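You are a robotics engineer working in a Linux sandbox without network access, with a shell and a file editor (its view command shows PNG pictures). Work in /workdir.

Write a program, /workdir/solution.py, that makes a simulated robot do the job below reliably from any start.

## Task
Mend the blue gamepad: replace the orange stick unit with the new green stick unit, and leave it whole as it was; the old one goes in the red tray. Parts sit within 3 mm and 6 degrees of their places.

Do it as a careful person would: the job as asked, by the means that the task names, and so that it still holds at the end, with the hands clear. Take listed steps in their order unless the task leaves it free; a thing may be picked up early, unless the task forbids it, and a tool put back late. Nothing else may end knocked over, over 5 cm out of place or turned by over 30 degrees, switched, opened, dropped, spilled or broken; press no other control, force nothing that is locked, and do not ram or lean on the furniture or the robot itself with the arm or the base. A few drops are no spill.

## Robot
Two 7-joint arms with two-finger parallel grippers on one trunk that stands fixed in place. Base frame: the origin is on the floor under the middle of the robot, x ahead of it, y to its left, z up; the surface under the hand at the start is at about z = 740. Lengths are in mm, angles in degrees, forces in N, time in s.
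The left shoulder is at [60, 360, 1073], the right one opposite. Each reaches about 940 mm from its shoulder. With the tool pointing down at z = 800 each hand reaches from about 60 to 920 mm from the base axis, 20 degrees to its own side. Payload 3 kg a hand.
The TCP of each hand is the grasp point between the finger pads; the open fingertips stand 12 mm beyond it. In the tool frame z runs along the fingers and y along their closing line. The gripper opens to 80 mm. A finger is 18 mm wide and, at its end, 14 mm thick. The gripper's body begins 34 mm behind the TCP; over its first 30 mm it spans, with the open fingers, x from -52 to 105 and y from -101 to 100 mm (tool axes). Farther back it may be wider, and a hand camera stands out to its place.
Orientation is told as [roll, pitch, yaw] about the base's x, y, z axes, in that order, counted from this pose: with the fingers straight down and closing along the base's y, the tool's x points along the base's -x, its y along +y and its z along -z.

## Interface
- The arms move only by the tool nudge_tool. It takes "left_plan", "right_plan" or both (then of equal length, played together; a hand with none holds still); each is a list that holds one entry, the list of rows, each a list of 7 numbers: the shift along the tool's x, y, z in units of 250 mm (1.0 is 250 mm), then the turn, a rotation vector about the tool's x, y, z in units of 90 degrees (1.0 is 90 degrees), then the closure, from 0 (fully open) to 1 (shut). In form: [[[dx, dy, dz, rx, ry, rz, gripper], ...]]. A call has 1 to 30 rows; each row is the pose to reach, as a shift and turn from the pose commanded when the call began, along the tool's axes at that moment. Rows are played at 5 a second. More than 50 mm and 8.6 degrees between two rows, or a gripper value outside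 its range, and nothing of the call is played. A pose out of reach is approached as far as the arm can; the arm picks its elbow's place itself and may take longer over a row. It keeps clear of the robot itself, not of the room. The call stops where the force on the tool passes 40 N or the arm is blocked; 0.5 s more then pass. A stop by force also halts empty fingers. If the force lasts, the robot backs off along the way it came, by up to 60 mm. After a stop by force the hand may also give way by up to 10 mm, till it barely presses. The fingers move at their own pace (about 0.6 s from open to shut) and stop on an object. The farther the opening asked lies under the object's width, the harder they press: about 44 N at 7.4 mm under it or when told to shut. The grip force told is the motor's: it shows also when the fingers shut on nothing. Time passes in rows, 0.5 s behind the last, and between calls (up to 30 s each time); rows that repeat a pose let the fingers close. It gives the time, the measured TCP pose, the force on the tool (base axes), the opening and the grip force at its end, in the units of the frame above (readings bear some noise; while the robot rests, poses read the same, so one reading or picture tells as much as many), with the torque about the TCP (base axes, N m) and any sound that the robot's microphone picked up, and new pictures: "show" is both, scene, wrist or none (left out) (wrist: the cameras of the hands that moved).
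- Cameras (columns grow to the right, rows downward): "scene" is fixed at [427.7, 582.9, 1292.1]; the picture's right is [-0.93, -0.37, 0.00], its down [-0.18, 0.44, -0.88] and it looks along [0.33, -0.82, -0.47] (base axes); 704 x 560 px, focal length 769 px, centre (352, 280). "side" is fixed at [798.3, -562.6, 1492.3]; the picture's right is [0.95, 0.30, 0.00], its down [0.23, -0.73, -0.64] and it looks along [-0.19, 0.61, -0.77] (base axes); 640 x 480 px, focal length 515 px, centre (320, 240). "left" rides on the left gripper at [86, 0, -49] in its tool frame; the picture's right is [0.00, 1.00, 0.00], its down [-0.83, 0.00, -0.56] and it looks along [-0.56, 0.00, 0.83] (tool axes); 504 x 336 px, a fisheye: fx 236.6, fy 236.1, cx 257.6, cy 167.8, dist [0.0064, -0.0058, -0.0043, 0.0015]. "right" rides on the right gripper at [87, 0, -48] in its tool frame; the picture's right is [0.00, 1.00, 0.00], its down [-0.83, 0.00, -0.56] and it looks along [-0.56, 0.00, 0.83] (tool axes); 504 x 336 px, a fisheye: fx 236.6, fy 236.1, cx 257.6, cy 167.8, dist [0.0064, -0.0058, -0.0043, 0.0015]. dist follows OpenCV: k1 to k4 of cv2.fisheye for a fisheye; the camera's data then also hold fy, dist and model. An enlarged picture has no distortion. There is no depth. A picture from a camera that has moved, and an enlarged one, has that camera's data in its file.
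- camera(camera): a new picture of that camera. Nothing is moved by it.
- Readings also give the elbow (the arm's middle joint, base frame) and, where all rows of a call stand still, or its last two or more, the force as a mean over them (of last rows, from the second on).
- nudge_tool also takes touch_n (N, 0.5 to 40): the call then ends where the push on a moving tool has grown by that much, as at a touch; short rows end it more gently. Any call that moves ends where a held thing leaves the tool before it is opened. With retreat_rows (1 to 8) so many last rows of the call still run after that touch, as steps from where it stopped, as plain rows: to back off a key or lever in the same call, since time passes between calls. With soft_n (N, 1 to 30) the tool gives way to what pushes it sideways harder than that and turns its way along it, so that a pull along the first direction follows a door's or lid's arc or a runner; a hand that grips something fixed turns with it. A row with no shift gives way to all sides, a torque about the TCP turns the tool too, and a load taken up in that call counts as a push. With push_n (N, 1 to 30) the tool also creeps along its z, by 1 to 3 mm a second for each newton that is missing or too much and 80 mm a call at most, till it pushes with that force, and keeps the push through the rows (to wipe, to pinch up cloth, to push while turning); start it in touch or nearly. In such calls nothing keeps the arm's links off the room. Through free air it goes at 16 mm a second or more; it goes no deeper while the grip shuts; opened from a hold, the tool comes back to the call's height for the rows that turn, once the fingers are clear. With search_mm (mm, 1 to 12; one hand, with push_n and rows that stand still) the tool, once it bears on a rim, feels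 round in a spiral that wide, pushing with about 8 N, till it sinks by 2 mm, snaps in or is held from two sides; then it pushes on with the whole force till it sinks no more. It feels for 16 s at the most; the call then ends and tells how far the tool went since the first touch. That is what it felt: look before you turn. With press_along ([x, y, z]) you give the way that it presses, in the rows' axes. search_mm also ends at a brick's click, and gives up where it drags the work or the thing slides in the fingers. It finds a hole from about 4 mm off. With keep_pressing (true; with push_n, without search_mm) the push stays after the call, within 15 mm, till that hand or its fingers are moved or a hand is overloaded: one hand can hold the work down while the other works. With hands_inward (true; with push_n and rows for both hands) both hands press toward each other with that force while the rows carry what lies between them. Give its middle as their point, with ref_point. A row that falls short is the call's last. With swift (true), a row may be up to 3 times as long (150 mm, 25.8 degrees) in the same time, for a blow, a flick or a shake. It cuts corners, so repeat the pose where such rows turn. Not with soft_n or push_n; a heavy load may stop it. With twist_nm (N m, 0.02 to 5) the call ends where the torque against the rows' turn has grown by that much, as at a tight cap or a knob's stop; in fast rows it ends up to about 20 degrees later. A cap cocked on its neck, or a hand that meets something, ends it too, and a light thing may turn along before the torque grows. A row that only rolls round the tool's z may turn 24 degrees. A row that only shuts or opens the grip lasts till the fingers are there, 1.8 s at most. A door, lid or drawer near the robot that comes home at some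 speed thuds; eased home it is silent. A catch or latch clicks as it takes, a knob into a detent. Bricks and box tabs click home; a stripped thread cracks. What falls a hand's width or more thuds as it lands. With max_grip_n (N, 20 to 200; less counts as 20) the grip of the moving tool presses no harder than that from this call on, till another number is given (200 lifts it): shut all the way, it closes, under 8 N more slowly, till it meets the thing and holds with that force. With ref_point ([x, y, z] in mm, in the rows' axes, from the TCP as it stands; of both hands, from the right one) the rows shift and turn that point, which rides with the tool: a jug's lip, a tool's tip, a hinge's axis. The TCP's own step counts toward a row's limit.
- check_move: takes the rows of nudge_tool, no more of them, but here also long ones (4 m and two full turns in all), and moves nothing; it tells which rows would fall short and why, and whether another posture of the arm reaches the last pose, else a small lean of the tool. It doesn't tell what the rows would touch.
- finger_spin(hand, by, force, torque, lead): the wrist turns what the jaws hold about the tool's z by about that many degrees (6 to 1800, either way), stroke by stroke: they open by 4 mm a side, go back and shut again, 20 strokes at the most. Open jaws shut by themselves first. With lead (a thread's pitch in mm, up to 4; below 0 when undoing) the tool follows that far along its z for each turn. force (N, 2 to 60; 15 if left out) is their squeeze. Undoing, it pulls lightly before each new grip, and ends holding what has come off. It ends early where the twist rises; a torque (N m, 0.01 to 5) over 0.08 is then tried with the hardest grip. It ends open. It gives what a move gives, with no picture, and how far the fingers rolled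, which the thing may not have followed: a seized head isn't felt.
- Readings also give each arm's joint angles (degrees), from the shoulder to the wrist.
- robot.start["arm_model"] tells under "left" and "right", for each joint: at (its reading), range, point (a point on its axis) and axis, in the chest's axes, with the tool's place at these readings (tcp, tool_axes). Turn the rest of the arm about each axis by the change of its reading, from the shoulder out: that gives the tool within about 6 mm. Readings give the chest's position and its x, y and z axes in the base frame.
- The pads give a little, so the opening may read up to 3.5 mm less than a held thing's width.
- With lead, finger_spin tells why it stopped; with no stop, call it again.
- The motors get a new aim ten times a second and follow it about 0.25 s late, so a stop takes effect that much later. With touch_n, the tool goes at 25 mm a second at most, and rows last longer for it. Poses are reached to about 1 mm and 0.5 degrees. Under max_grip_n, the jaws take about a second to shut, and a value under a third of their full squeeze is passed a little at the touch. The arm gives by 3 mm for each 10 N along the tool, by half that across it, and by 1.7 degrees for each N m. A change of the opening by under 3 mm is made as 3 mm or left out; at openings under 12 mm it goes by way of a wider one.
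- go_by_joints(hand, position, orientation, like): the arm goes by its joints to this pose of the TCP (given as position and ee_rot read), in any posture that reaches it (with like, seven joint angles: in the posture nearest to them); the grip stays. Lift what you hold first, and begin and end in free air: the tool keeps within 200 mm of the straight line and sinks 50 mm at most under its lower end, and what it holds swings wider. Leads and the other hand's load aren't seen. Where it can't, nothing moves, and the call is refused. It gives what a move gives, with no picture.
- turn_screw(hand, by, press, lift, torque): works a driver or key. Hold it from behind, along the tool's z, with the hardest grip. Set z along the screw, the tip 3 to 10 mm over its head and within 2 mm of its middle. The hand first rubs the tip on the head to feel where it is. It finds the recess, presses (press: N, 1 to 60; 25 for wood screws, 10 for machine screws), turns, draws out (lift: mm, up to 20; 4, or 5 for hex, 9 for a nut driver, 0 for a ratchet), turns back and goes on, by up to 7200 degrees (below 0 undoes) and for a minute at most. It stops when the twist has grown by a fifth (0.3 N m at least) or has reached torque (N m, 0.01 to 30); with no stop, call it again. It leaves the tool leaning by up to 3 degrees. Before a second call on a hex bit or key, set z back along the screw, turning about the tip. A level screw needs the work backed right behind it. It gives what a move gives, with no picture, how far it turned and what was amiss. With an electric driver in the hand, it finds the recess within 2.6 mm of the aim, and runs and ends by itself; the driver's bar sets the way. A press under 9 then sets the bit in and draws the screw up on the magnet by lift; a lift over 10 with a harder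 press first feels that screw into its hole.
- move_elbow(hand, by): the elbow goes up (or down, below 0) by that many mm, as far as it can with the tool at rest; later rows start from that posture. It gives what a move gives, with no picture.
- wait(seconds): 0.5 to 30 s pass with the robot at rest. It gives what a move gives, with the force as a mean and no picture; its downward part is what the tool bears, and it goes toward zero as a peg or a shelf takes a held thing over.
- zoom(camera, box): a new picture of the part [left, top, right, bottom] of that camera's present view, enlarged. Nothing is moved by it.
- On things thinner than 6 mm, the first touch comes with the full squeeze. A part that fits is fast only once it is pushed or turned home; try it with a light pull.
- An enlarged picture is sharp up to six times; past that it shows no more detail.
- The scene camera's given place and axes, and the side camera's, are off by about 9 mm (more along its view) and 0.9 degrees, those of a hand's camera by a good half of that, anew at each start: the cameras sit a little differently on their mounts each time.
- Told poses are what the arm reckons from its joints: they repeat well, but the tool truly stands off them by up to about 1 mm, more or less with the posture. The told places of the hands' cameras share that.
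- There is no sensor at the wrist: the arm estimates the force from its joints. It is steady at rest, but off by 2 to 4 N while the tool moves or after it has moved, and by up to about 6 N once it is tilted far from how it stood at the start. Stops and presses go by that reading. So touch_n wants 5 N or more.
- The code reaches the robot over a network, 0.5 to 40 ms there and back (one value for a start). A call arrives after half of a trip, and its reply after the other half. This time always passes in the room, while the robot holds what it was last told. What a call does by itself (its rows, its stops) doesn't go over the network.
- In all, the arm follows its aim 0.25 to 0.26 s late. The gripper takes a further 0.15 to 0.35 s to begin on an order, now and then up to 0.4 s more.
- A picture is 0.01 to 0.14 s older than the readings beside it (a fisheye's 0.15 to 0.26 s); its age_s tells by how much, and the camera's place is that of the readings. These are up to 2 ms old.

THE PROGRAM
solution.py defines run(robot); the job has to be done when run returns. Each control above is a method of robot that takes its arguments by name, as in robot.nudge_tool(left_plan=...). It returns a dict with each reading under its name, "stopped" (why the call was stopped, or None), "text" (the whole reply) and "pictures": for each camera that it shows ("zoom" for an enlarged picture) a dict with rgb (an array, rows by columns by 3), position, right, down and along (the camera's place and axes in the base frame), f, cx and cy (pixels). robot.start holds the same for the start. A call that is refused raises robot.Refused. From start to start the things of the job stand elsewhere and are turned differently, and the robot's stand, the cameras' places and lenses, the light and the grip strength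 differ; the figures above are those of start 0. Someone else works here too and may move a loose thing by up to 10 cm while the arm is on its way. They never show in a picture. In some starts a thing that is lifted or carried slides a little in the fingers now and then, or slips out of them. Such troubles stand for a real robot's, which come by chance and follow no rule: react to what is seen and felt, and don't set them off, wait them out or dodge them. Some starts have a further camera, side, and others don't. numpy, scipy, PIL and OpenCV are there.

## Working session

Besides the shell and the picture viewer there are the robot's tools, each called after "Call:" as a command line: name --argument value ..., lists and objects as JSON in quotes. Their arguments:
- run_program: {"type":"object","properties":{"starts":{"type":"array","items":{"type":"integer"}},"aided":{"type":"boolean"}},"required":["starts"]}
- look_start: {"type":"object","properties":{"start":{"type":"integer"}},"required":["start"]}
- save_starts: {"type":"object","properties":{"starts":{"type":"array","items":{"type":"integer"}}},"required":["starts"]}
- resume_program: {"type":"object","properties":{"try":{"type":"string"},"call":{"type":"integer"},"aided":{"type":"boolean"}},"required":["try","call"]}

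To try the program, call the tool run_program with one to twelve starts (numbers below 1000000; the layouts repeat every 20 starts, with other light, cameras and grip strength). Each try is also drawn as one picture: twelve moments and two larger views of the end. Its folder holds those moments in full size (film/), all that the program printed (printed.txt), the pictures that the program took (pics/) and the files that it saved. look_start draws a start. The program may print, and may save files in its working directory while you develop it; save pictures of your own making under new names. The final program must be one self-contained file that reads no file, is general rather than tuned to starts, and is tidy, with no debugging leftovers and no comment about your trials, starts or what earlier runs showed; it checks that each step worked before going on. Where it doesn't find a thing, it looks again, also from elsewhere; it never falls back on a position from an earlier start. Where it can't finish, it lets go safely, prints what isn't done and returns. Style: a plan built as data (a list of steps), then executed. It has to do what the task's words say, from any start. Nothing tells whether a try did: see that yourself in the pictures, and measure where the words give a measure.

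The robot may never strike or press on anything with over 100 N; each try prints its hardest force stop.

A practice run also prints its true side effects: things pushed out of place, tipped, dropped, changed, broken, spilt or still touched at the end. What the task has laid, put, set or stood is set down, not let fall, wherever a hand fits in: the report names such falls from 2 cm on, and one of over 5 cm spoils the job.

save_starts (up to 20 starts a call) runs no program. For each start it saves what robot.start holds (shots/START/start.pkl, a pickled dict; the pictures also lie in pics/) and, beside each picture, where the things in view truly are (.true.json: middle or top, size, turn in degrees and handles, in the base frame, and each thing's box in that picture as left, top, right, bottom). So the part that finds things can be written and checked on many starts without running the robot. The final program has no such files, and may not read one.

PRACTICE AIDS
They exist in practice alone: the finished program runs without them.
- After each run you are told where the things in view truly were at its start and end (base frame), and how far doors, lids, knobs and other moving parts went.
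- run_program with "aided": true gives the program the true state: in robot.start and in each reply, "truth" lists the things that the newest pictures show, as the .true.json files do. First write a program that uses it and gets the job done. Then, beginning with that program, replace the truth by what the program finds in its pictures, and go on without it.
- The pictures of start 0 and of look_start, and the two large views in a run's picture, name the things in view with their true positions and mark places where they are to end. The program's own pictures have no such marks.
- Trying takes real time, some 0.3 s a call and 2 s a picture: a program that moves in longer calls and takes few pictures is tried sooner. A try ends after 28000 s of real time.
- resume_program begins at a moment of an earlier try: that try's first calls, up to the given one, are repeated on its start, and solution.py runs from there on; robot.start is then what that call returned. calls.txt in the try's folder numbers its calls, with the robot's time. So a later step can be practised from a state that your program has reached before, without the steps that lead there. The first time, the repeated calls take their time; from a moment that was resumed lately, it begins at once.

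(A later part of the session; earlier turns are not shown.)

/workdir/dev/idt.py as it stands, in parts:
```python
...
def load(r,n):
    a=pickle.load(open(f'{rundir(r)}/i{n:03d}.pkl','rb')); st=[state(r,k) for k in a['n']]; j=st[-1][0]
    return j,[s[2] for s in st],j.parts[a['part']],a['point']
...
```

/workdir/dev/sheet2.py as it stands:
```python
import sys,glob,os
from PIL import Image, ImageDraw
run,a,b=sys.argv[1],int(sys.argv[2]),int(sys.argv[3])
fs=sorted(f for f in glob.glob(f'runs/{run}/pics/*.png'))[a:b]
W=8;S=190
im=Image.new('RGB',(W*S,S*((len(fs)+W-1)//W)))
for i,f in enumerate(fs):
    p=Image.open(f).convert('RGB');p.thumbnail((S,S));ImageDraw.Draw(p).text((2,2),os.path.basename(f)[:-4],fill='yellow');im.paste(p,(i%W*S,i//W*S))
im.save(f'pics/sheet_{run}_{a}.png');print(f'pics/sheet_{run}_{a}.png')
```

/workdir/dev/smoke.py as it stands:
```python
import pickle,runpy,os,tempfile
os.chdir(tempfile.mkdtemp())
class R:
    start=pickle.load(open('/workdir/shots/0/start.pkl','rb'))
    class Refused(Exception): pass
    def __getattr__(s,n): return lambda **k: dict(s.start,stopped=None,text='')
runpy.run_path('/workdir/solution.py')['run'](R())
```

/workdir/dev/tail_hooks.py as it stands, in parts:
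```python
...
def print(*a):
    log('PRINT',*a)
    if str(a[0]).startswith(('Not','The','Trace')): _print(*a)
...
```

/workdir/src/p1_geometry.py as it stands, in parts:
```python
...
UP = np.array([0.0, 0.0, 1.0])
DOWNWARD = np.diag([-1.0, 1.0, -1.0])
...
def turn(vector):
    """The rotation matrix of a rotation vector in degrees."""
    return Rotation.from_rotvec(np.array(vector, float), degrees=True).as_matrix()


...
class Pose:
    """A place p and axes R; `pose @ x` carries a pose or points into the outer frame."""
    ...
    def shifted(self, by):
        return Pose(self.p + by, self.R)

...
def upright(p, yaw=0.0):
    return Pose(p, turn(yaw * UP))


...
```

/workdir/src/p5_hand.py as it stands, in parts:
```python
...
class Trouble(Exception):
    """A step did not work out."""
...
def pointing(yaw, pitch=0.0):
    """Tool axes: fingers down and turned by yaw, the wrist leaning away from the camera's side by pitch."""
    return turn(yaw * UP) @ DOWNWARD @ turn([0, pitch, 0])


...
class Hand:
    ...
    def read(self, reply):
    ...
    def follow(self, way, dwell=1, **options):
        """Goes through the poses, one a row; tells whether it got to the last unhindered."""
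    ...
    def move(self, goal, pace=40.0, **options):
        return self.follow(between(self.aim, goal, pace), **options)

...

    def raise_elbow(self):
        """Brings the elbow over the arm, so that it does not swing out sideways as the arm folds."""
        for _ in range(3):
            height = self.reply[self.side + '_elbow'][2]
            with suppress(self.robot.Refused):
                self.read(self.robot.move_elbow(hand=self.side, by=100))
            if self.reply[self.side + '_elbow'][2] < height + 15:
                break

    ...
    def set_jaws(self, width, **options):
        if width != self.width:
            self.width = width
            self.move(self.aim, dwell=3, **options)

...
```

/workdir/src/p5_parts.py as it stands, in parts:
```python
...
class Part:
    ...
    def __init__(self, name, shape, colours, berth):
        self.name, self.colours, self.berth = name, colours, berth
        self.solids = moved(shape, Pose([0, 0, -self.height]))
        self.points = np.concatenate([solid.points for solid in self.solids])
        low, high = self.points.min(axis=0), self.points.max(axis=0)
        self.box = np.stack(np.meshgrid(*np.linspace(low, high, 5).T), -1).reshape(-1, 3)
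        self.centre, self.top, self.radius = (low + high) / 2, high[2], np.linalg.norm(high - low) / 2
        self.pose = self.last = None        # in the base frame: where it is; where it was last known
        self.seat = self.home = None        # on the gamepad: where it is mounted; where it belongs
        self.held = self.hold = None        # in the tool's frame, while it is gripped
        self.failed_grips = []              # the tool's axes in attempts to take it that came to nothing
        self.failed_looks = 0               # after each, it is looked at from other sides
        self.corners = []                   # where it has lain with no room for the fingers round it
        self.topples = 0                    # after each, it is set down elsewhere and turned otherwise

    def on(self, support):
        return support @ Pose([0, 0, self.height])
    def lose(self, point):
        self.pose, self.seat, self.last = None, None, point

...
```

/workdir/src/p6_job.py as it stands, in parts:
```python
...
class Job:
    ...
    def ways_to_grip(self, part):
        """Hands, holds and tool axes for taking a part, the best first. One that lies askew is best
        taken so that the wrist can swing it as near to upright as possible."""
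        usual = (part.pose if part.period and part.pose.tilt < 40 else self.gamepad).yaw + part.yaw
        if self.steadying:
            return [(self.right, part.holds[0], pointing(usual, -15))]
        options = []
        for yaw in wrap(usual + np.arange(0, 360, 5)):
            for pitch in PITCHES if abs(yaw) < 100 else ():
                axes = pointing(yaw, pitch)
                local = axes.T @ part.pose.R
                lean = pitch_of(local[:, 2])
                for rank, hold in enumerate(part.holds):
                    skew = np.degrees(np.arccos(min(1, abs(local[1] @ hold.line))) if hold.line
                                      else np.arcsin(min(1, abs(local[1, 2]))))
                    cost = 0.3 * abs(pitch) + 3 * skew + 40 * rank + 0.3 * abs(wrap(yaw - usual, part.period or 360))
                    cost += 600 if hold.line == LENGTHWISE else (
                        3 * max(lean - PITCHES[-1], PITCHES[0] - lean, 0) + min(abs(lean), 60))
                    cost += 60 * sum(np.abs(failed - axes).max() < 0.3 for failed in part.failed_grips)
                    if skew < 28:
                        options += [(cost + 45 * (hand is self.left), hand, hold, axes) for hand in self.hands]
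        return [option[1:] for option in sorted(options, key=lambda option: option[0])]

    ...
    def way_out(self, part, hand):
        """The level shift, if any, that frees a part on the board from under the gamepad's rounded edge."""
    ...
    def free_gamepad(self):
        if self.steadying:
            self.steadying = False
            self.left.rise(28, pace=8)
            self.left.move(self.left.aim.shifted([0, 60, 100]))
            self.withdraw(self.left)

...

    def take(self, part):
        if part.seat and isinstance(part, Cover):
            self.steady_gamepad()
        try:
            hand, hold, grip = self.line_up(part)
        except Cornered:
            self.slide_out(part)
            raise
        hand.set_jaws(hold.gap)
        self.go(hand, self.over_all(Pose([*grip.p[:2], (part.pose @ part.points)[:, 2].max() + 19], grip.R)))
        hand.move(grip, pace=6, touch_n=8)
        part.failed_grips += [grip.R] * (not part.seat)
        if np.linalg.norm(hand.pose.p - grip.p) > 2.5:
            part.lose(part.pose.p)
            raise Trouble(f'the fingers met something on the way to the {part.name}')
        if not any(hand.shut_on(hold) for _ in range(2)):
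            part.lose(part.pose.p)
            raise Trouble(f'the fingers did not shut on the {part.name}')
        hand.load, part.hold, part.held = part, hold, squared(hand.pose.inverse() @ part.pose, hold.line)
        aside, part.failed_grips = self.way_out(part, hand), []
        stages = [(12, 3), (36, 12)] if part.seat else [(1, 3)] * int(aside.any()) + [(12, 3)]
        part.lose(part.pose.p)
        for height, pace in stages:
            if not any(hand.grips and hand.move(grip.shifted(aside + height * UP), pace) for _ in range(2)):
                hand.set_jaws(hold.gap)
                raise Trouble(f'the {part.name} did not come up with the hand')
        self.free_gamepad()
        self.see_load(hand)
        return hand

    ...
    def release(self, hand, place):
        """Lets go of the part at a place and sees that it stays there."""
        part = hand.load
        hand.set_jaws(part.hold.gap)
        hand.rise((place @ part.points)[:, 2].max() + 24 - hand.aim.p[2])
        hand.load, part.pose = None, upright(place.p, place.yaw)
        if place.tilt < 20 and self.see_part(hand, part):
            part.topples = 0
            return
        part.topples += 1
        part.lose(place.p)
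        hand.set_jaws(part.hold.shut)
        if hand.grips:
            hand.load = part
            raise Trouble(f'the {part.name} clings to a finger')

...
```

Call:
resume_program --try "054_start120" --call 114 --aided true

```text
start 120: the program ran to its end; ended at 111 s after 2 calls; force stops 0; side effects: mend thumb2 is still touched; picture: runs/055_start120/film.png
truly, at the start (base frame, mm): green stick unit middle [787.0, 112.0, 763.0], turned 38.0 degrees; black thumb grip middle [676.0, -32.0, 787.0], turned -90.0 degrees; black thumb grip middle [676.0, -67.0, 787.0], turned -90.0 degrees; stick cover middle [679.0, -50.0, 771.0], turned -90.0 degrees; mend tray top [760.0, -245.0, 750.0], turned -90.0 degrees; red tray middle [760.0, -245.0, 757.0], turned -90.0 degrees; blue jack plug middle [788.0, -476.0, 746.0], turned -90.0 degrees; blue patch lead middle [654.0, -578.0, 742.0]; yellow patch lead middle [679.0, -578.0, 742.0]; yellow cloth middle [649.0, 502.0, 763.0], its own corners [[647.0, 508.0, 741.0], [619.0, 407.0, 741.0], [632.0, 477.0, 800.0], [670.0, 620.0, 741.0]], 22% lying open; white patch lead middle [704.0, -578.0, 742.0]; yellow jack plug middle [816.0, -494.0, 746.0], turned -90.0 degrees; red patch lead middle [731.0, -578.0, 742.0]; blue gamepad middle [672.0, -50.0, 760.0], turned -90.0 degrees; green patch lead middle [758.0, -578.0, 742.0]
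truly, at the end (base frame, mm): green stick unit middle [594.0, -50.0, 761.0], turned 90.0 degrees; green stick unit middle [676.0, -67.0, 772.0], turned -90.0 degrees; black thumb grip middle [676.0, -32.0, 787.0], turned -90.0 degrees; black thumb grip middle [676.0, -67.0, 787.0], turned -90.0 degrees; stick cover middle [679.0, -50.0, 771.0], turned -90.0 degrees; orange stick unit middle [676.0, -32.0, 772.0], turned -90.0 degrees; mend tray top [760.0, -245.0, 750.0], turned -90.0 degrees; blue gamepad middle [672.0, -50.0, 760.0], turned -90.0 degrees; brown work board middle [700.0, -50.0, 762.0], turned -90.0 degrees; red tray middle [760.0, -245.0, 757.0], turned -90.0 degrees; blue gamepad leaflet middle [947.0, -74.0, 873.0], turned -90.0 degrees; yellow cloth middle [649.0, 502.0, 763.0], its own corners [[647.0, 508.0, 741.0], [619.0, 407.0, 741.0], [632.0, 477.0, 800.0], [670.0, 620.0, 741.0]], 22% lying open; blue jack plug middle [788.0, -476.0, 746.0], turned -90.0 degrees
time_s: 111.1
left_position: [479.6, 429.9, 999.8]
left_ee_rot: [-0.1, -0.1, -0.1]
left_ft_force: [1.0, -0.6, 1.6]
left_mean force: [0.95, -0.61, 1.5]
left_ft_torque: [0.11, 0.2, -0.08]
left_opening: 17.8
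left_finger_force: 0.0
left_joint angles: [0.2, -15.7, -9.7, 147.0, -3.4, 48.4, -7.0]
left_elbow: [52.9, 374.0, 1399.0]
right_position: [675.8, -67.3, 795.3]
right_ee_rot: [0.1, -0.3, 90.2]
right_ft_force: [-0.5, 0.8, 0.5]
right_mean force: [-0.73, 0.85, 0.55]
right_ft_torque: [0.03, -0.05, 0.23]
right_opening: 18.8
right_finger_force: 3.2
right_joint angles: [22.5, 44.7, 3.2, 94.6, -3.1, 40.8, -63.1]
right_elbow: [318.0, -247.9, 1238.8]
right joints allow a turn about the tool's z of: [210.0, -170.0]
chest position: [0.1, 0.0, 1073.0]
chest axes: [[1.0, 0.0, 0.0], [0.0, 1.0, 0.0], [0.0, 0.0, 1.0]]
{'name': 'black thumb grip', 'centre': [676.0, -32.0, 787.0], 'size': [21.0, 21.0, 16.0], 'yaw': -90.0, 'tilt': 0, 'foot_top_z': [778.0, 795.0]}
{'name': 'black thumb grip', 'centre': [676.0, -67.0, 787.0], 'size': [21.0, 21.0, 16.0], 'yaw': -90.0, 'tilt': 0, 'foot_top_z': [778.0, 795.0]}
{'name': 'stick cover', 'centre': [679.0, -50.0, 771.0], 'size': [70.0, 44.0, 19.0], 'yaw': -90.0, 'tilt': 0, 'foot_top_z': [761.0, 780.0]}
{'name': 'blue gamepad', 'centre': [672.0, -50.0, 760.0], 'size': [162.0, 107.0, 29.0], 'yaw': -90.0, 'tilt': 0, 'foot_top_z': [746.0, 775.0]}
{'name': 'blue gamepad leaflet', 'centre': [947.0, -74.0, 873.0], 'size': [420.0, 193.0, 265.0], 'yaw': -90.0, 'tilt': 0, 'foot_top_z': [740.0, 1005.0]}
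```

Call:
resume_program --try "054_start120" --call 115 --aided true

```text
start 120: the program ran to its end; ended at 113 s after 2 calls; force stops 0; side effects: mend thumb2 is still touched; picture: runs/056_start120/film.png
truly, at the start (base frame, mm): green stick unit middle [787.0, 112.0, 763.0], turned 38.0 degrees; black thumb grip middle [676.0, -32.0, 787.0], turned -90.0 degrees; black thumb grip middle [676.0, -67.0, 787.0], turned -90.0 degrees; stick cover middle [679.0, -50.0, 771.0], turned -90.0 degrees; mend tray top [760.0, -245.0, 750.0], turned -90.0 degrees; red tray middle [760.0, -245.0, 757.0], turned -90.0 degrees; blue jack plug middle [788.0, -476.0, 746.0], turned -90.0 degrees; blue patch lead middle [654.0, -578.0, 742.0]; yellow patch lead middle [679.0, -578.0, 742.0]; yellow cloth middle [649.0, 502.0, 763.0], its own corners [[647.0, 508.0, 741.0], [619.0, 407.0, 741.0], [632.0, 477.0, 800.0], [670.0, 620.0, 741.0]], 22% lying open; white patch lead middle [704.0, -578.0, 742.0]; yellow jack plug middle [816.0, -494.0, 746.0], turned -90.0 degrees; red patch lead middle [731.0, -578.0, 742.0]; blue gamepad middle [672.0, -50.0, 760.0], turned -90.0 degrees; green patch lead middle [758.0, -578.0, 742.0]
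truly, at the end (base frame, mm): green stick unit middle [594.0, -50.0, 761.0], turned 90.0 degrees; green stick unit middle [676.0, -68.0, 780.0], turned -89.0 degrees; black thumb grip middle [676.0, -33.0, 788.0], turned -90.0 degrees; black thumb grip middle [676.0, -68.0, 798.0], turned -90.0 degrees; stick cover middle [679.0, -51.0, 772.0], turned -90.0 degrees; mend tray top [760.0, -245.0, 750.0], turned -90.0 degrees; blue gamepad middle [672.0, -51.0, 762.0], turned -90.0 degrees; brown work board middle [700.0, -50.0, 762.0], turned -90.0 degrees; red tray middle [760.0, -245.0, 757.0], turned -90.0 degrees; blue gamepad leaflet middle [947.0, -74.0, 873.0], turned -90.0 degrees; yellow cloth middle [649.0, 502.0, 763.0], its own corners [[647.0, 508.0, 741.0], [619.0, 407.0, 741.0], [632.0, 477.0, 800.0], [670.0, 620.0, 741.0]], 22% lying open; blue jack plug middle [788.0, -476.0, 746.0], turned -90.0 degrees
time_s: 112.9
left_position: [479.7, 429.9, 999.7]
left_ee_rot: [-0.1, -0.1, -0.1]
left_ft_force: [1.2, -0.8, 1.6]
left_ft_torque: [0.14, 0.2, -0.09]
left_opening: 17.8
left_finger_force: 0.0
left_joint angles: [0.2, -15.7, -9.7, 147.0, -3.4, 48.4, -7.0]
left_elbow: [53.0, 374.0, 1399.0]
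right_position: [676.2, -68.3, 806.6]
right_ee_rot: [-0.2, 0.1, 90.2]
right_ft_force: [-0.4, -0.1, -2.0]
right_ft_torque: [0.09, 0.16, 0.17]
right_opening: 18.8
right_finger_force: 3.3
right_joint angles: [22.7, 43.4, 3.0, 95.0, -3.4, 41.5, -62.7]
right_elbow: [314.0, -248.8, 1246.1]
right joints allow a turn about the tool's z of: [210.0, -170.0]
chest position: [0.2, 0.0, 1073.0]
chest axes: [[1.0, 0.0, -0.0001], [0.0, 1.0, 0.0], [0.0001, 0.0, 1.0]]
{'name': 'black thumb grip', 'centre': [676.0, -33.0, 788.0], 'size': [21.0, 21.0, 16.0], 'yaw': -90.0, 'tilt': 1, 'foot_top_z': [779.0, 796.0]}
{'name': 'black thumb grip', 'centre': [676.0, -68.0, 798.0], 'size': [21.0, 21.0, 16.0], 'yaw': -90.0, 'tilt': 0, 'foot_top_z': [790.0, 806.0]}
{'name': 'stick cover', 'centre': [679.0, -51.0, 772.0], 'size': [70.0, 44.0, 19.0], 'yaw': -90.0, 'tilt': 1, 'foot_top_z': [762.0, 782.0]}
{'name': 'blue gamepad', 'centre': [672.0, -51.0, 762.0], 'size': [162.0, 107.0, 29.0], 'yaw': -90.0, 'tilt': 1, 'foot_top_z': [746.0, 778.0]}
{'name': 'blue gamepad leaflet', 'centre': [947.0, -74.0, 873.0], 'size': [420.0, 193.0, 265.0], 'yaw': -90.0, 'tilt': 0, 'foot_top_z': [740.0, 1005.0]}
```

Call:
resume_program --try "054_start120" --call 116 --aided true

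```text
start 120: the program ran to its end; ended at 114 s after 2 calls; force stops 0; side effects: mend thumb2 is still touched; picture: runs/057_start120/film.png
truly, at the start (base frame, mm): green stick unit middle [787.0, 112.0, 763.0], turned 38.0 degrees; black thumb grip middle [676.0, -32.0, 787.0], turned -90.0 degrees; black thumb grip middle [676.0, -67.0, 787.0], turned -90.0 degrees; stick cover middle [679.0, -50.0, 771.0], turned -90.0 degrees; mend tray top [760.0, -245.0, 750.0], turned -90.0 degrees; red tray middle [760.0, -245.0, 757.0], turned -90.0 degrees; blue jack plug middle [788.0, -476.0, 746.0], turned -90.0 degrees; blue patch lead middle [654.0, -578.0, 742.0]; yellow patch lead middle [679.0, -578.0, 742.0]; yellow cloth middle [649.0, 502.0, 763.0], its own corners [[647.0, 508.0, 741.0], [619.0, 407.0, 741.0], [632.0, 477.0, 800.0], [670.0, 620.0, 741.0]], 22% lying open; white patch lead middle [704.0, -578.0, 742.0]; yellow jack plug middle [816.0, -494.0, 746.0], turned -90.0 degrees; red patch lead middle [731.0, -578.0, 742.0]; blue gamepad middle [672.0, -50.0, 760.0], turned -90.0 degrees; green patch lead middle [758.0, -578.0, 742.0]
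truly, at the end (base frame, mm): green stick unit middle [594.0, -50.0, 761.0], turned 90.0 degrees; green stick unit middle [674.0, -83.0, 772.0], turned -90.0 degrees; black thumb grip middle [674.0, -47.0, 787.0], turned -82.0 degrees; black thumb grip middle [676.0, -67.0, 824.0], turned -90.0 degrees; stick cover middle [677.0, -66.0, 771.0], turned -91.0 degrees; orange stick unit middle [674.0, -48.0, 772.0], turned -90.0 degrees; mend tray top [760.0, -245.0, 750.0], turned -90.0 degrees; blue gamepad middle [670.0, -65.0, 760.0], turned -91.0 degrees; brown work board middle [700.0, -50.0, 762.0], turned -90.0 degrees; red tray middle [760.0, -245.0, 757.0], turned -90.0 degrees; blue gamepad leaflet middle [947.0, -74.0, 873.0], turned -90.0 degrees; yellow cloth middle [649.0, 502.0, 763.0], its own corners [[647.0, 508.0, 741.0], [619.0, 407.0, 741.0], [632.0, 477.0, 800.0], [670.0, 620.0, 741.0]], 22% lying open; blue jack plug middle [788.0, -476.0, 746.0], turned -90.0 degrees
time_s: 114.2
left_position: [479.6, 429.9, 999.7]
left_ee_rot: [-0.1, -0.1, -0.1]
left_ft_force: [0.7, -0.7, 1.4]
left_ft_torque: [0.09, 0.19, -0.1]
left_opening: 17.8
left_finger_force: 0.0
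left_joint angles: [0.2, -15.7, -9.7, 147.0, -3.4, 48.4, -7.0]
left_elbow: [53.0, 374.0, 1399.0]
right_position: [675.8, -67.3, 832.7]
right_ee_rot: [-0.2, 0.1, 90.2]
right_ft_force: [-1.0, -0.4, -0.3]
right_ft_torque: [0.28, -0.04, -0.1]
right_opening: 18.8
right_finger_force: 3.3
right_joint angles: [22.5, 40.6, 3.3, 95.6, -3.4, 43.8, -62.7]
right_elbow: [306.0, -252.8, 1259.1]
right joints allow a turn about the tool's z of: [210.0, -170.0]
chest position: [0.1, 0.0, 1073.0]
chest axes: [[1.0, 0.0, 0.0], [0.0, 1.0, 0.0], [0.0, 0.0, 1.0]]
{'name': 'black thumb grip', 'centre': [674.0, -47.0, 787.0], 'size': [21.0, 21.0, 16.0], 'yaw': -82.0, 'tilt': 8, 'foot_top_z': [777.0, 797.0]}
{'name': 'black thumb grip', 'centre': [676.0, -67.0, 824.0], 'size': [21.0, 21.0, 16.0], 'yaw': -90.0, 'tilt': 0, 'foot_top_z': [816.0, 832.0]}
{'name': 'stick cover', 'centre': [677.0, -66.0, 771.0], 'size': [70.0, 44.0, 19.0], 'yaw': -91.0, 'tilt': 0, 'foot_top_z': [761.0, 780.0]}
{'name': 'blue gamepad', 'centre': [670.0, -65.0, 760.0], 'size': [162.0, 107.0, 29.0], 'yaw': -91.0, 'tilt': 0, 'foot_top_z': [746.0, 775.0]}
{'name': 'blue gamepad leaflet', 'centre': [947.0, -74.0, 873.0], 'size': [420.0, 193.0, 265.0], 'yaw': -90.0, 'tilt': 0, 'foot_top_z': [740.0, 1005.0]}
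```

```bash
cd /workdir; cat > solution.py <<'E'
import numpy as np
def show(robot, tag):
    r = robot.camera(camera='scene')
    print(tag, [(t['name'][:9], t['centre'], t.get('tilt'), t.get('yaw')) for t in r.get('truth', []) if t['name'] in ('blue gamepad', 'black thumb grip', 'green stick unit') and t['centre'][0] > 640])
def run(robot):
    g = 1 - 18.2 / 80
    for k in range(3):
        rows = [[1.5 * np.cos(a) / 250, 1.5 * np.sin(a) / 250, 0, 0, 0, 0, g] for a in np.radians(np.arange(0, 720, 90))] + [[0, 0, 0, 0, 0, 0, g]] * 2
        r = robot.nudge_tool(right_plan=[rows])
        print(r['stopped'], r['right_position'], r['right_opening'], r['right_finger_force'], r['right_ft_force'])
        show(robot, k)
    r = robot.nudge_tool(right_plan=[[[0, 0, -z / 250, 0, 0, 0, g] for z in (12, 24, 24)]])
    print(r['stopped'], r['right_position'], r['right_opening'], r['right_finger_force'], r['right_ft_force'])
    show(robot, 'up')
E
cat dev/corner.py; sed -n 1,58p src/p6_job.py; sed -n 434,445p src/p6_job.py
```

```text
def _fresh(robot):
    for k in range(2):
        r=dict(robot.wait(seconds=0.5)); r['pictures']={s:robot.camera(camera=s)['pictures'][s] for s in('left','right')}
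        robot.start=r; job=Job(robot)
        for h in job.hands: h.width=float(round(h.opening))
        if not k:
            job.right.rise(80); job.right.move(Pose([600,-270,1045],DOWNWARD)); job.right.set_jaws(80); job.left.set_jaws(80)
    return job
def _run(robot):
    job=_fresh(robot); P=job.parts
    P['old unit'].seat=P['old unit'].home=None
    P['new unit'].seat=P['new unit'].home=P['new unit'].on(SOCKETS[1])
    t=P['right thumb grip']; t.lose(np.array([564.,-265,762]))
    ok=accomplish(job,'bring','right thumb grip','home'); job.clear_hands(); print('The end',ok)


# ---------------------------------------------------------------- the job

SURE = 0.6          # the share of an outline that has to lie on edges for a thing to count as seen
PITCHES = (-32, -20, -10, 0, 10, 20, 35, 52)    # as far as a hand can lean with its tips on the board
LEANING = (20, 42, 66, 114, 138, 160)           # tilts at which a part may lie against something
LOOKOUTS = ((-40, 0, 180), (-80, 0, 250), (40, -50, 190), (-10, 150, 210), (-10, -170, 210), (-170, 0, 190))
SPARE_BERTHS = ((-60, 150), (-65, -190))        # from the gamepad, like the parts' own
NOOKS = ((-37, 14), (-54, 40), (-72, 68), (-35, 94), (0, 91), (36, 80), (56, 52), (48, 16))     # in its shadow


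class Job:
    def __init__(self, robot):
        self.robot = robot
        self.left, self.right = self.hands = Hand(robot, 'left'), Hand(robot, 'right')
        self.parts = {part.name: part for part in (
            ThumbGrip('right thumb grip', THUMB, ['black'], (-65, -215)),
            ThumbGrip('left thumb grip', THUMB, ['black'], (5, -125)),
            Cover('cover', COVER, ['white', 'orange'], (-70, -130)),
            StickUnit('old unit', unit_shape('orange'), ['orange'], (-85, 0)),
            StickUnit('new unit', unit_shape('green'), ['green'], (-85, 0)),
            StickUnit('sound unit', unit_shape('green'), ['green'], (-90, 50)))}
        seats = {'right thumb grip': SOCKETS[0] @ THUMB_SEAT, 'left thumb grip': SOCKETS[1] @ THUMB_SEAT,
                 'cover': COVER_SEAT, 'sound unit': SOCKETS[0], 'old unit': SOCKETS[1]}
        for name, seat in seats.items():
            self.parts[name].seat = self.parts[name].home = self.parts[name].on(seat)
        self.gamepad = self.board = self.tray = self.overview = None
        self.level = 745.0      # of the board; a guess until it has been measured
        self.surveyed = self.steadying = False
        self.calibration_heights = {hand: cycle((88, 132, 110)) for hand in self.hands}

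    # ------------------------------------------------------------ what is known

    def set_gamepad(self, pose):
        self.gamepad = pose
        for part in self.parts.values():
            if part.seat:
                part.pose = pose @ part.seat

    def gamepad_body(self, leeway=(0,) * 6, without=None):
        mounted = [moved(part.solids, part.seat) for part in self.parts.values() if part.seat and part is not without]
        return Body(sum(mounted, GAMEPAD), self.gamepad, leeway)

    def loose_parts(self, without=None):
        return [part for part in self.parts.values() if part.pose and not part.seat and part is not without]

    def surroundings(self, without=None):
        """All that is known to stand on the bench."""
        if not (self.gamepad and self.tray):
            return []
        fixtures = [Body(solids, upright([*patch.pose.p[:2], self.level], patch.pose.yaw))
                    for solids, patch in ((BENCH, self.board), (TRAY, self.tray))]
        loose = [Body(part.solids, part.pose) for part in self.loose_parts(without)]
        return fixtures + loose + [self.gamepad_body(without=without)]

    def in_sight(self, without):
        """Those surroundings that may hide a part."""

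    def way_out(self, part, hand):
        """The level shift, if any, that frees a part on the board from under the gamepad's rounded edge."""
        points, bodies = part.pose @ part.points, self.in_sight(part)
        shifts = [np.zeros(3)]
        if points[:, 2].min() < self.level + 5:
            shifts += [turn(angle * UP) @ [8, 0, 0] for angle in range(0, 360, 30)]
        points = np.r_[points, hand.pose @ hand_points(hand.opening)]
        return min(shifts, key=lambda shift: sum((headway(points + shift, bodies, margin) < 0).sum()
                                                 for margin in (0, 1, 2)))

    def placements(self, hand, where):
```

Call:
resume_program --try "054_start120" --call 115 --aided true

```text
start 120: the program ran to its end; ended at 122 s after 8 calls; force stops 0; side effects: mend thumb2 is still touched; picture: runs/058_start120/film.png
truly, at the start (base frame, mm): green stick unit middle [787.0, 112.0, 763.0], turned 38.0 degrees; black thumb grip middle [676.0, -32.0, 787.0], turned -90.0 degrees; black thumb grip middle [676.0, -67.0, 787.0], turned -90.0 degrees; stick cover middle [679.0, -50.0, 771.0], turned -90.0 degrees; mend tray top [760.0, -245.0, 750.0], turned -90.0 degrees; red tray middle [760.0, -245.0, 757.0], turned -90.0 degrees; blue jack plug middle [788.0, -476.0, 746.0], turned -90.0 degrees; blue patch lead middle [654.0, -578.0, 742.0]; yellow patch lead middle [679.0, -578.0, 742.0]; yellow cloth middle [649.0, 502.0, 763.0], its own corners [[647.0, 508.0, 741.0], [619.0, 407.0, 741.0], [632.0, 477.0, 800.0], [670.0, 620.0, 741.0]], 22% lying open; white patch lead middle [704.0, -578.0, 742.0]; yellow jack plug middle [816.0, -494.0, 746.0], turned -90.0 degrees; red patch lead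 middle [731.0, -578.0, 742.0]; blue gamepad middle [672.0, -50.0, 760.0], turned -90.0 degrees; green patch lead middle [758.0, -578.0, 742.0]
truly, at the end (base frame, mm): green stick unit middle [594.0, -50.0, 761.0], turned 90.0 degrees; green stick unit middle [676.0, -69.0, 774.0], turned -89.0 degrees; black thumb grip middle [676.0, -33.0, 787.0], turned -90.0 degrees; black thumb grip middle [676.0, -67.0, 823.0], turned -90.0 degrees; stick cover middle [679.0, -50.0, 771.0], turned -90.0 degrees; mend tray top [760.0, -245.0, 750.0], turned -90.0 degrees; blue gamepad middle [671.0, -50.0, 760.0], turned -90.0 degrees; brown work board middle [700.0, -50.0, 762.0], turned -90.0 degrees; red tray middle [760.0, -245.0, 757.0], turned -90.0 degrees; blue gamepad leaflet middle [947.0, -74.0, 873.0], turned -90.0 degrees; yellow cloth middle [649.0, 502.0, 763.0], its own corners [[647.0, 508.0, 741.0], [619.0, 407.0, 741.0], [632.0, 477.0, 800.0], [670.0, 620.0, 741.0]], 22% lying open; blue jack plug middle [788.0, -476.0, 746.0], turned -90.0 degrees
None [676.3, -67.7, 807.8] 18.8 2.9 [-0.7, 1.0, 0.2]
0 [('green sti', [676.0, -69.0, 774.0], 12, -89.0), ('black thu', [676.0, -33.0, 787.0], 0, -90.0), ('black thu', [676.0, -67.0, 799.0], 0, -90.0), ('blue game', [671.0, -50.0, 760.0], 0, -90.0)]
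None [676.0, -67.6, 807.4] 18.8 2.9 [-0.2, -0.1, 1.1]
1 [('green sti', [676.0, -69.0, 774.0], 12, -89.0), ('black thu', [676.0, -33.0, 787.0], 0, -90.0), ('black thu', [676.0, -67.0, 799.0], 0, -90.0), ('blue game', [671.0, -50.0, 760.0], 0, -90.0)]
None [675.9, -67.5, 807.5] 18.8 3.2 [-0.6, 1.1, 0.1]
2 [('green sti', [676.0, -69.0, 774.0], 12, -89.0), ('black thu', [676.0, -33.0, 787.0], 0, -90.0), ('black thu', [676.0, -67.0, 799.0], 0, -90.0), ('blue game', [671.0, -50.0, 760.0], 0, -90.0)]
None [676.1, -67.3, 831.5] 18.8 3.2 [0.2, -0.3, -1.1]
up [('green sti', [676.0, -69.0, 774.0], 12, -89.0), ('black thu', [676.0, -33.0, 787.0], 0, -90.0), ('black thu', [676.0, -67.0, 823.0], 0, -90.0), ('blue game', [671.0, -50.0, 760.0], 0, -90.0)]
```

```bash
cd /workdir; grep -n "def yaw" -A4 src/p1_geometry.py; grep -n "^DOWNWARD" src/*.py; python3 - <<'E'
import re
def sub(f,a,b):
    s=open(f).read(); assert s.count(a)==1,(f,a,s.count(a)); open(f,'w').write(s.replace(a,b))
J='src/p6_job.py'
sub(J,"""        aside, part.failed_grips = self.way_out(part, hand), []
        stages = [(12, 3), (36, 12)] if part.seat else [(1, 3)] * int(aside.any()) + [(12, 3)]
        part.lose(part.pose.p)
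        for height, pace in stages:
            if not any(hand.grips and hand.move(grip.shifted(aside + height * UP), pace) for _ in range(2)):
                hand.set_jaws(hold.gap)
                raise Trouble(f'the {part.name} did not come up with the hand')
        self.free_gamepad()
""","""        aside, mounted, part.failed_grips = self.way_out(part, hand), bool(part.seat), []
        part.lose(part.pose.p)
        if aside.any():
            self.lift(hand, grip.shifted(aside + UP), 3)
        self.lift(hand, grip.shifted(aside + 12 * UP), 3)
        if mounted:
            if isinstance(part, ThumbGrip):
                hand.wiggle()       # one that binds on its stem would take the gamepad along
            self.lift(hand, grip.shifted(36 * UP), 12)
        self.free_gamepad()
""")
sub(J,"""    def take(self, part):
""","""    def lift(self, hand, goal, pace):
        if not any(hand.grips and hand.move(goal, pace) for _ in range(2)):
            hand.set_jaws(hand.load.hold.gap)
            raise Trouble(f'the {hand.load.name} did not come up with the hand')

    def take(self, part):
""")
sub(J,"""        usual = (part.pose if part.period and part.pose.tilt < 40 else self.gamepad).yaw + part.yaw
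""","""        usual = (part.pose if part.period and part.pose.tilt < 40 else self.gamepad).yaw + part.yaw + part.spun
""")
sub(J,"""        hand.load, part.pose = None, upright(place.p, place.yaw)
""","""        hand.load, part.pose = None, upright(place.p, place.yaw)
        if not part.period:
            part.spun = Pose(R=hand.aim.R @ DOWNWARD).yaw - self.gamepad.yaw - part.yaw
""")
sub('src/p5_parts.py',"""        self.topples = 0                    # after each, it is set down elsewhere and turned otherwise
""","""        self.topples = 0                    # after each, it is set down elsewhere and turned otherwise
        self.spun = 0.0                     # how far a round part was turned when it was last let go
""")
sub('src/p5_hand.py',"""    def raise_elbow(self):
""","""    def wiggle(self):
        \"\"\"Goes twice round a small level circle.\"\"\"
        self.follow([self.aim.shifted(turn(angle * UP) @ [1.5, 0, 0]) for angle in range(0, 720, 90)] + [self.aim])

    def raise_elbow(self):
""")
E
./build.sh; awk 'length>120' solution.py; timeout 300 python3 dev/smoke.py 2>&1 | tail -1 | cut -c1-100; python3 - <<'E'
import sys; sys.path.insert(0,'/workdir')
from solution import *
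for y in (-100,-20,0,90):
    for p in (-32,0,52): print(y,p,round(Pose(R=pointing(y,p)@DOWNWARD).yaw,1),end='; ')
E
python3 dev/sheet2.py 054_start129 40 80
```

```text
54:    def yaw(self):
55-        return np.degrees(np.arctan2(self.R[1, 0] - self.R[0, 1], self.R[0, 0] + self.R[1, 1]))
56-
57-    @property
58-    def tilt(self):
src/p1_geometry.py:14:DOWNWARD = np.diag([-1.0, 1.0, -1.0])
Not done: stand the green unit ready; take off the right thumb grip; take off the left thumb grip; t
-100 -32 -100.0; -100 0 -100.0; -100 52 -100.0; -20 -32 -20.0; -20 0 -20.0; -20 52 -20.0; 0 -32 0.0; 0 0 0.0; 0 52 0.0; 90 -32 90.0; 90 0 90.0; 90 52 90.0; pics/sheet_054_start129_40.png
```

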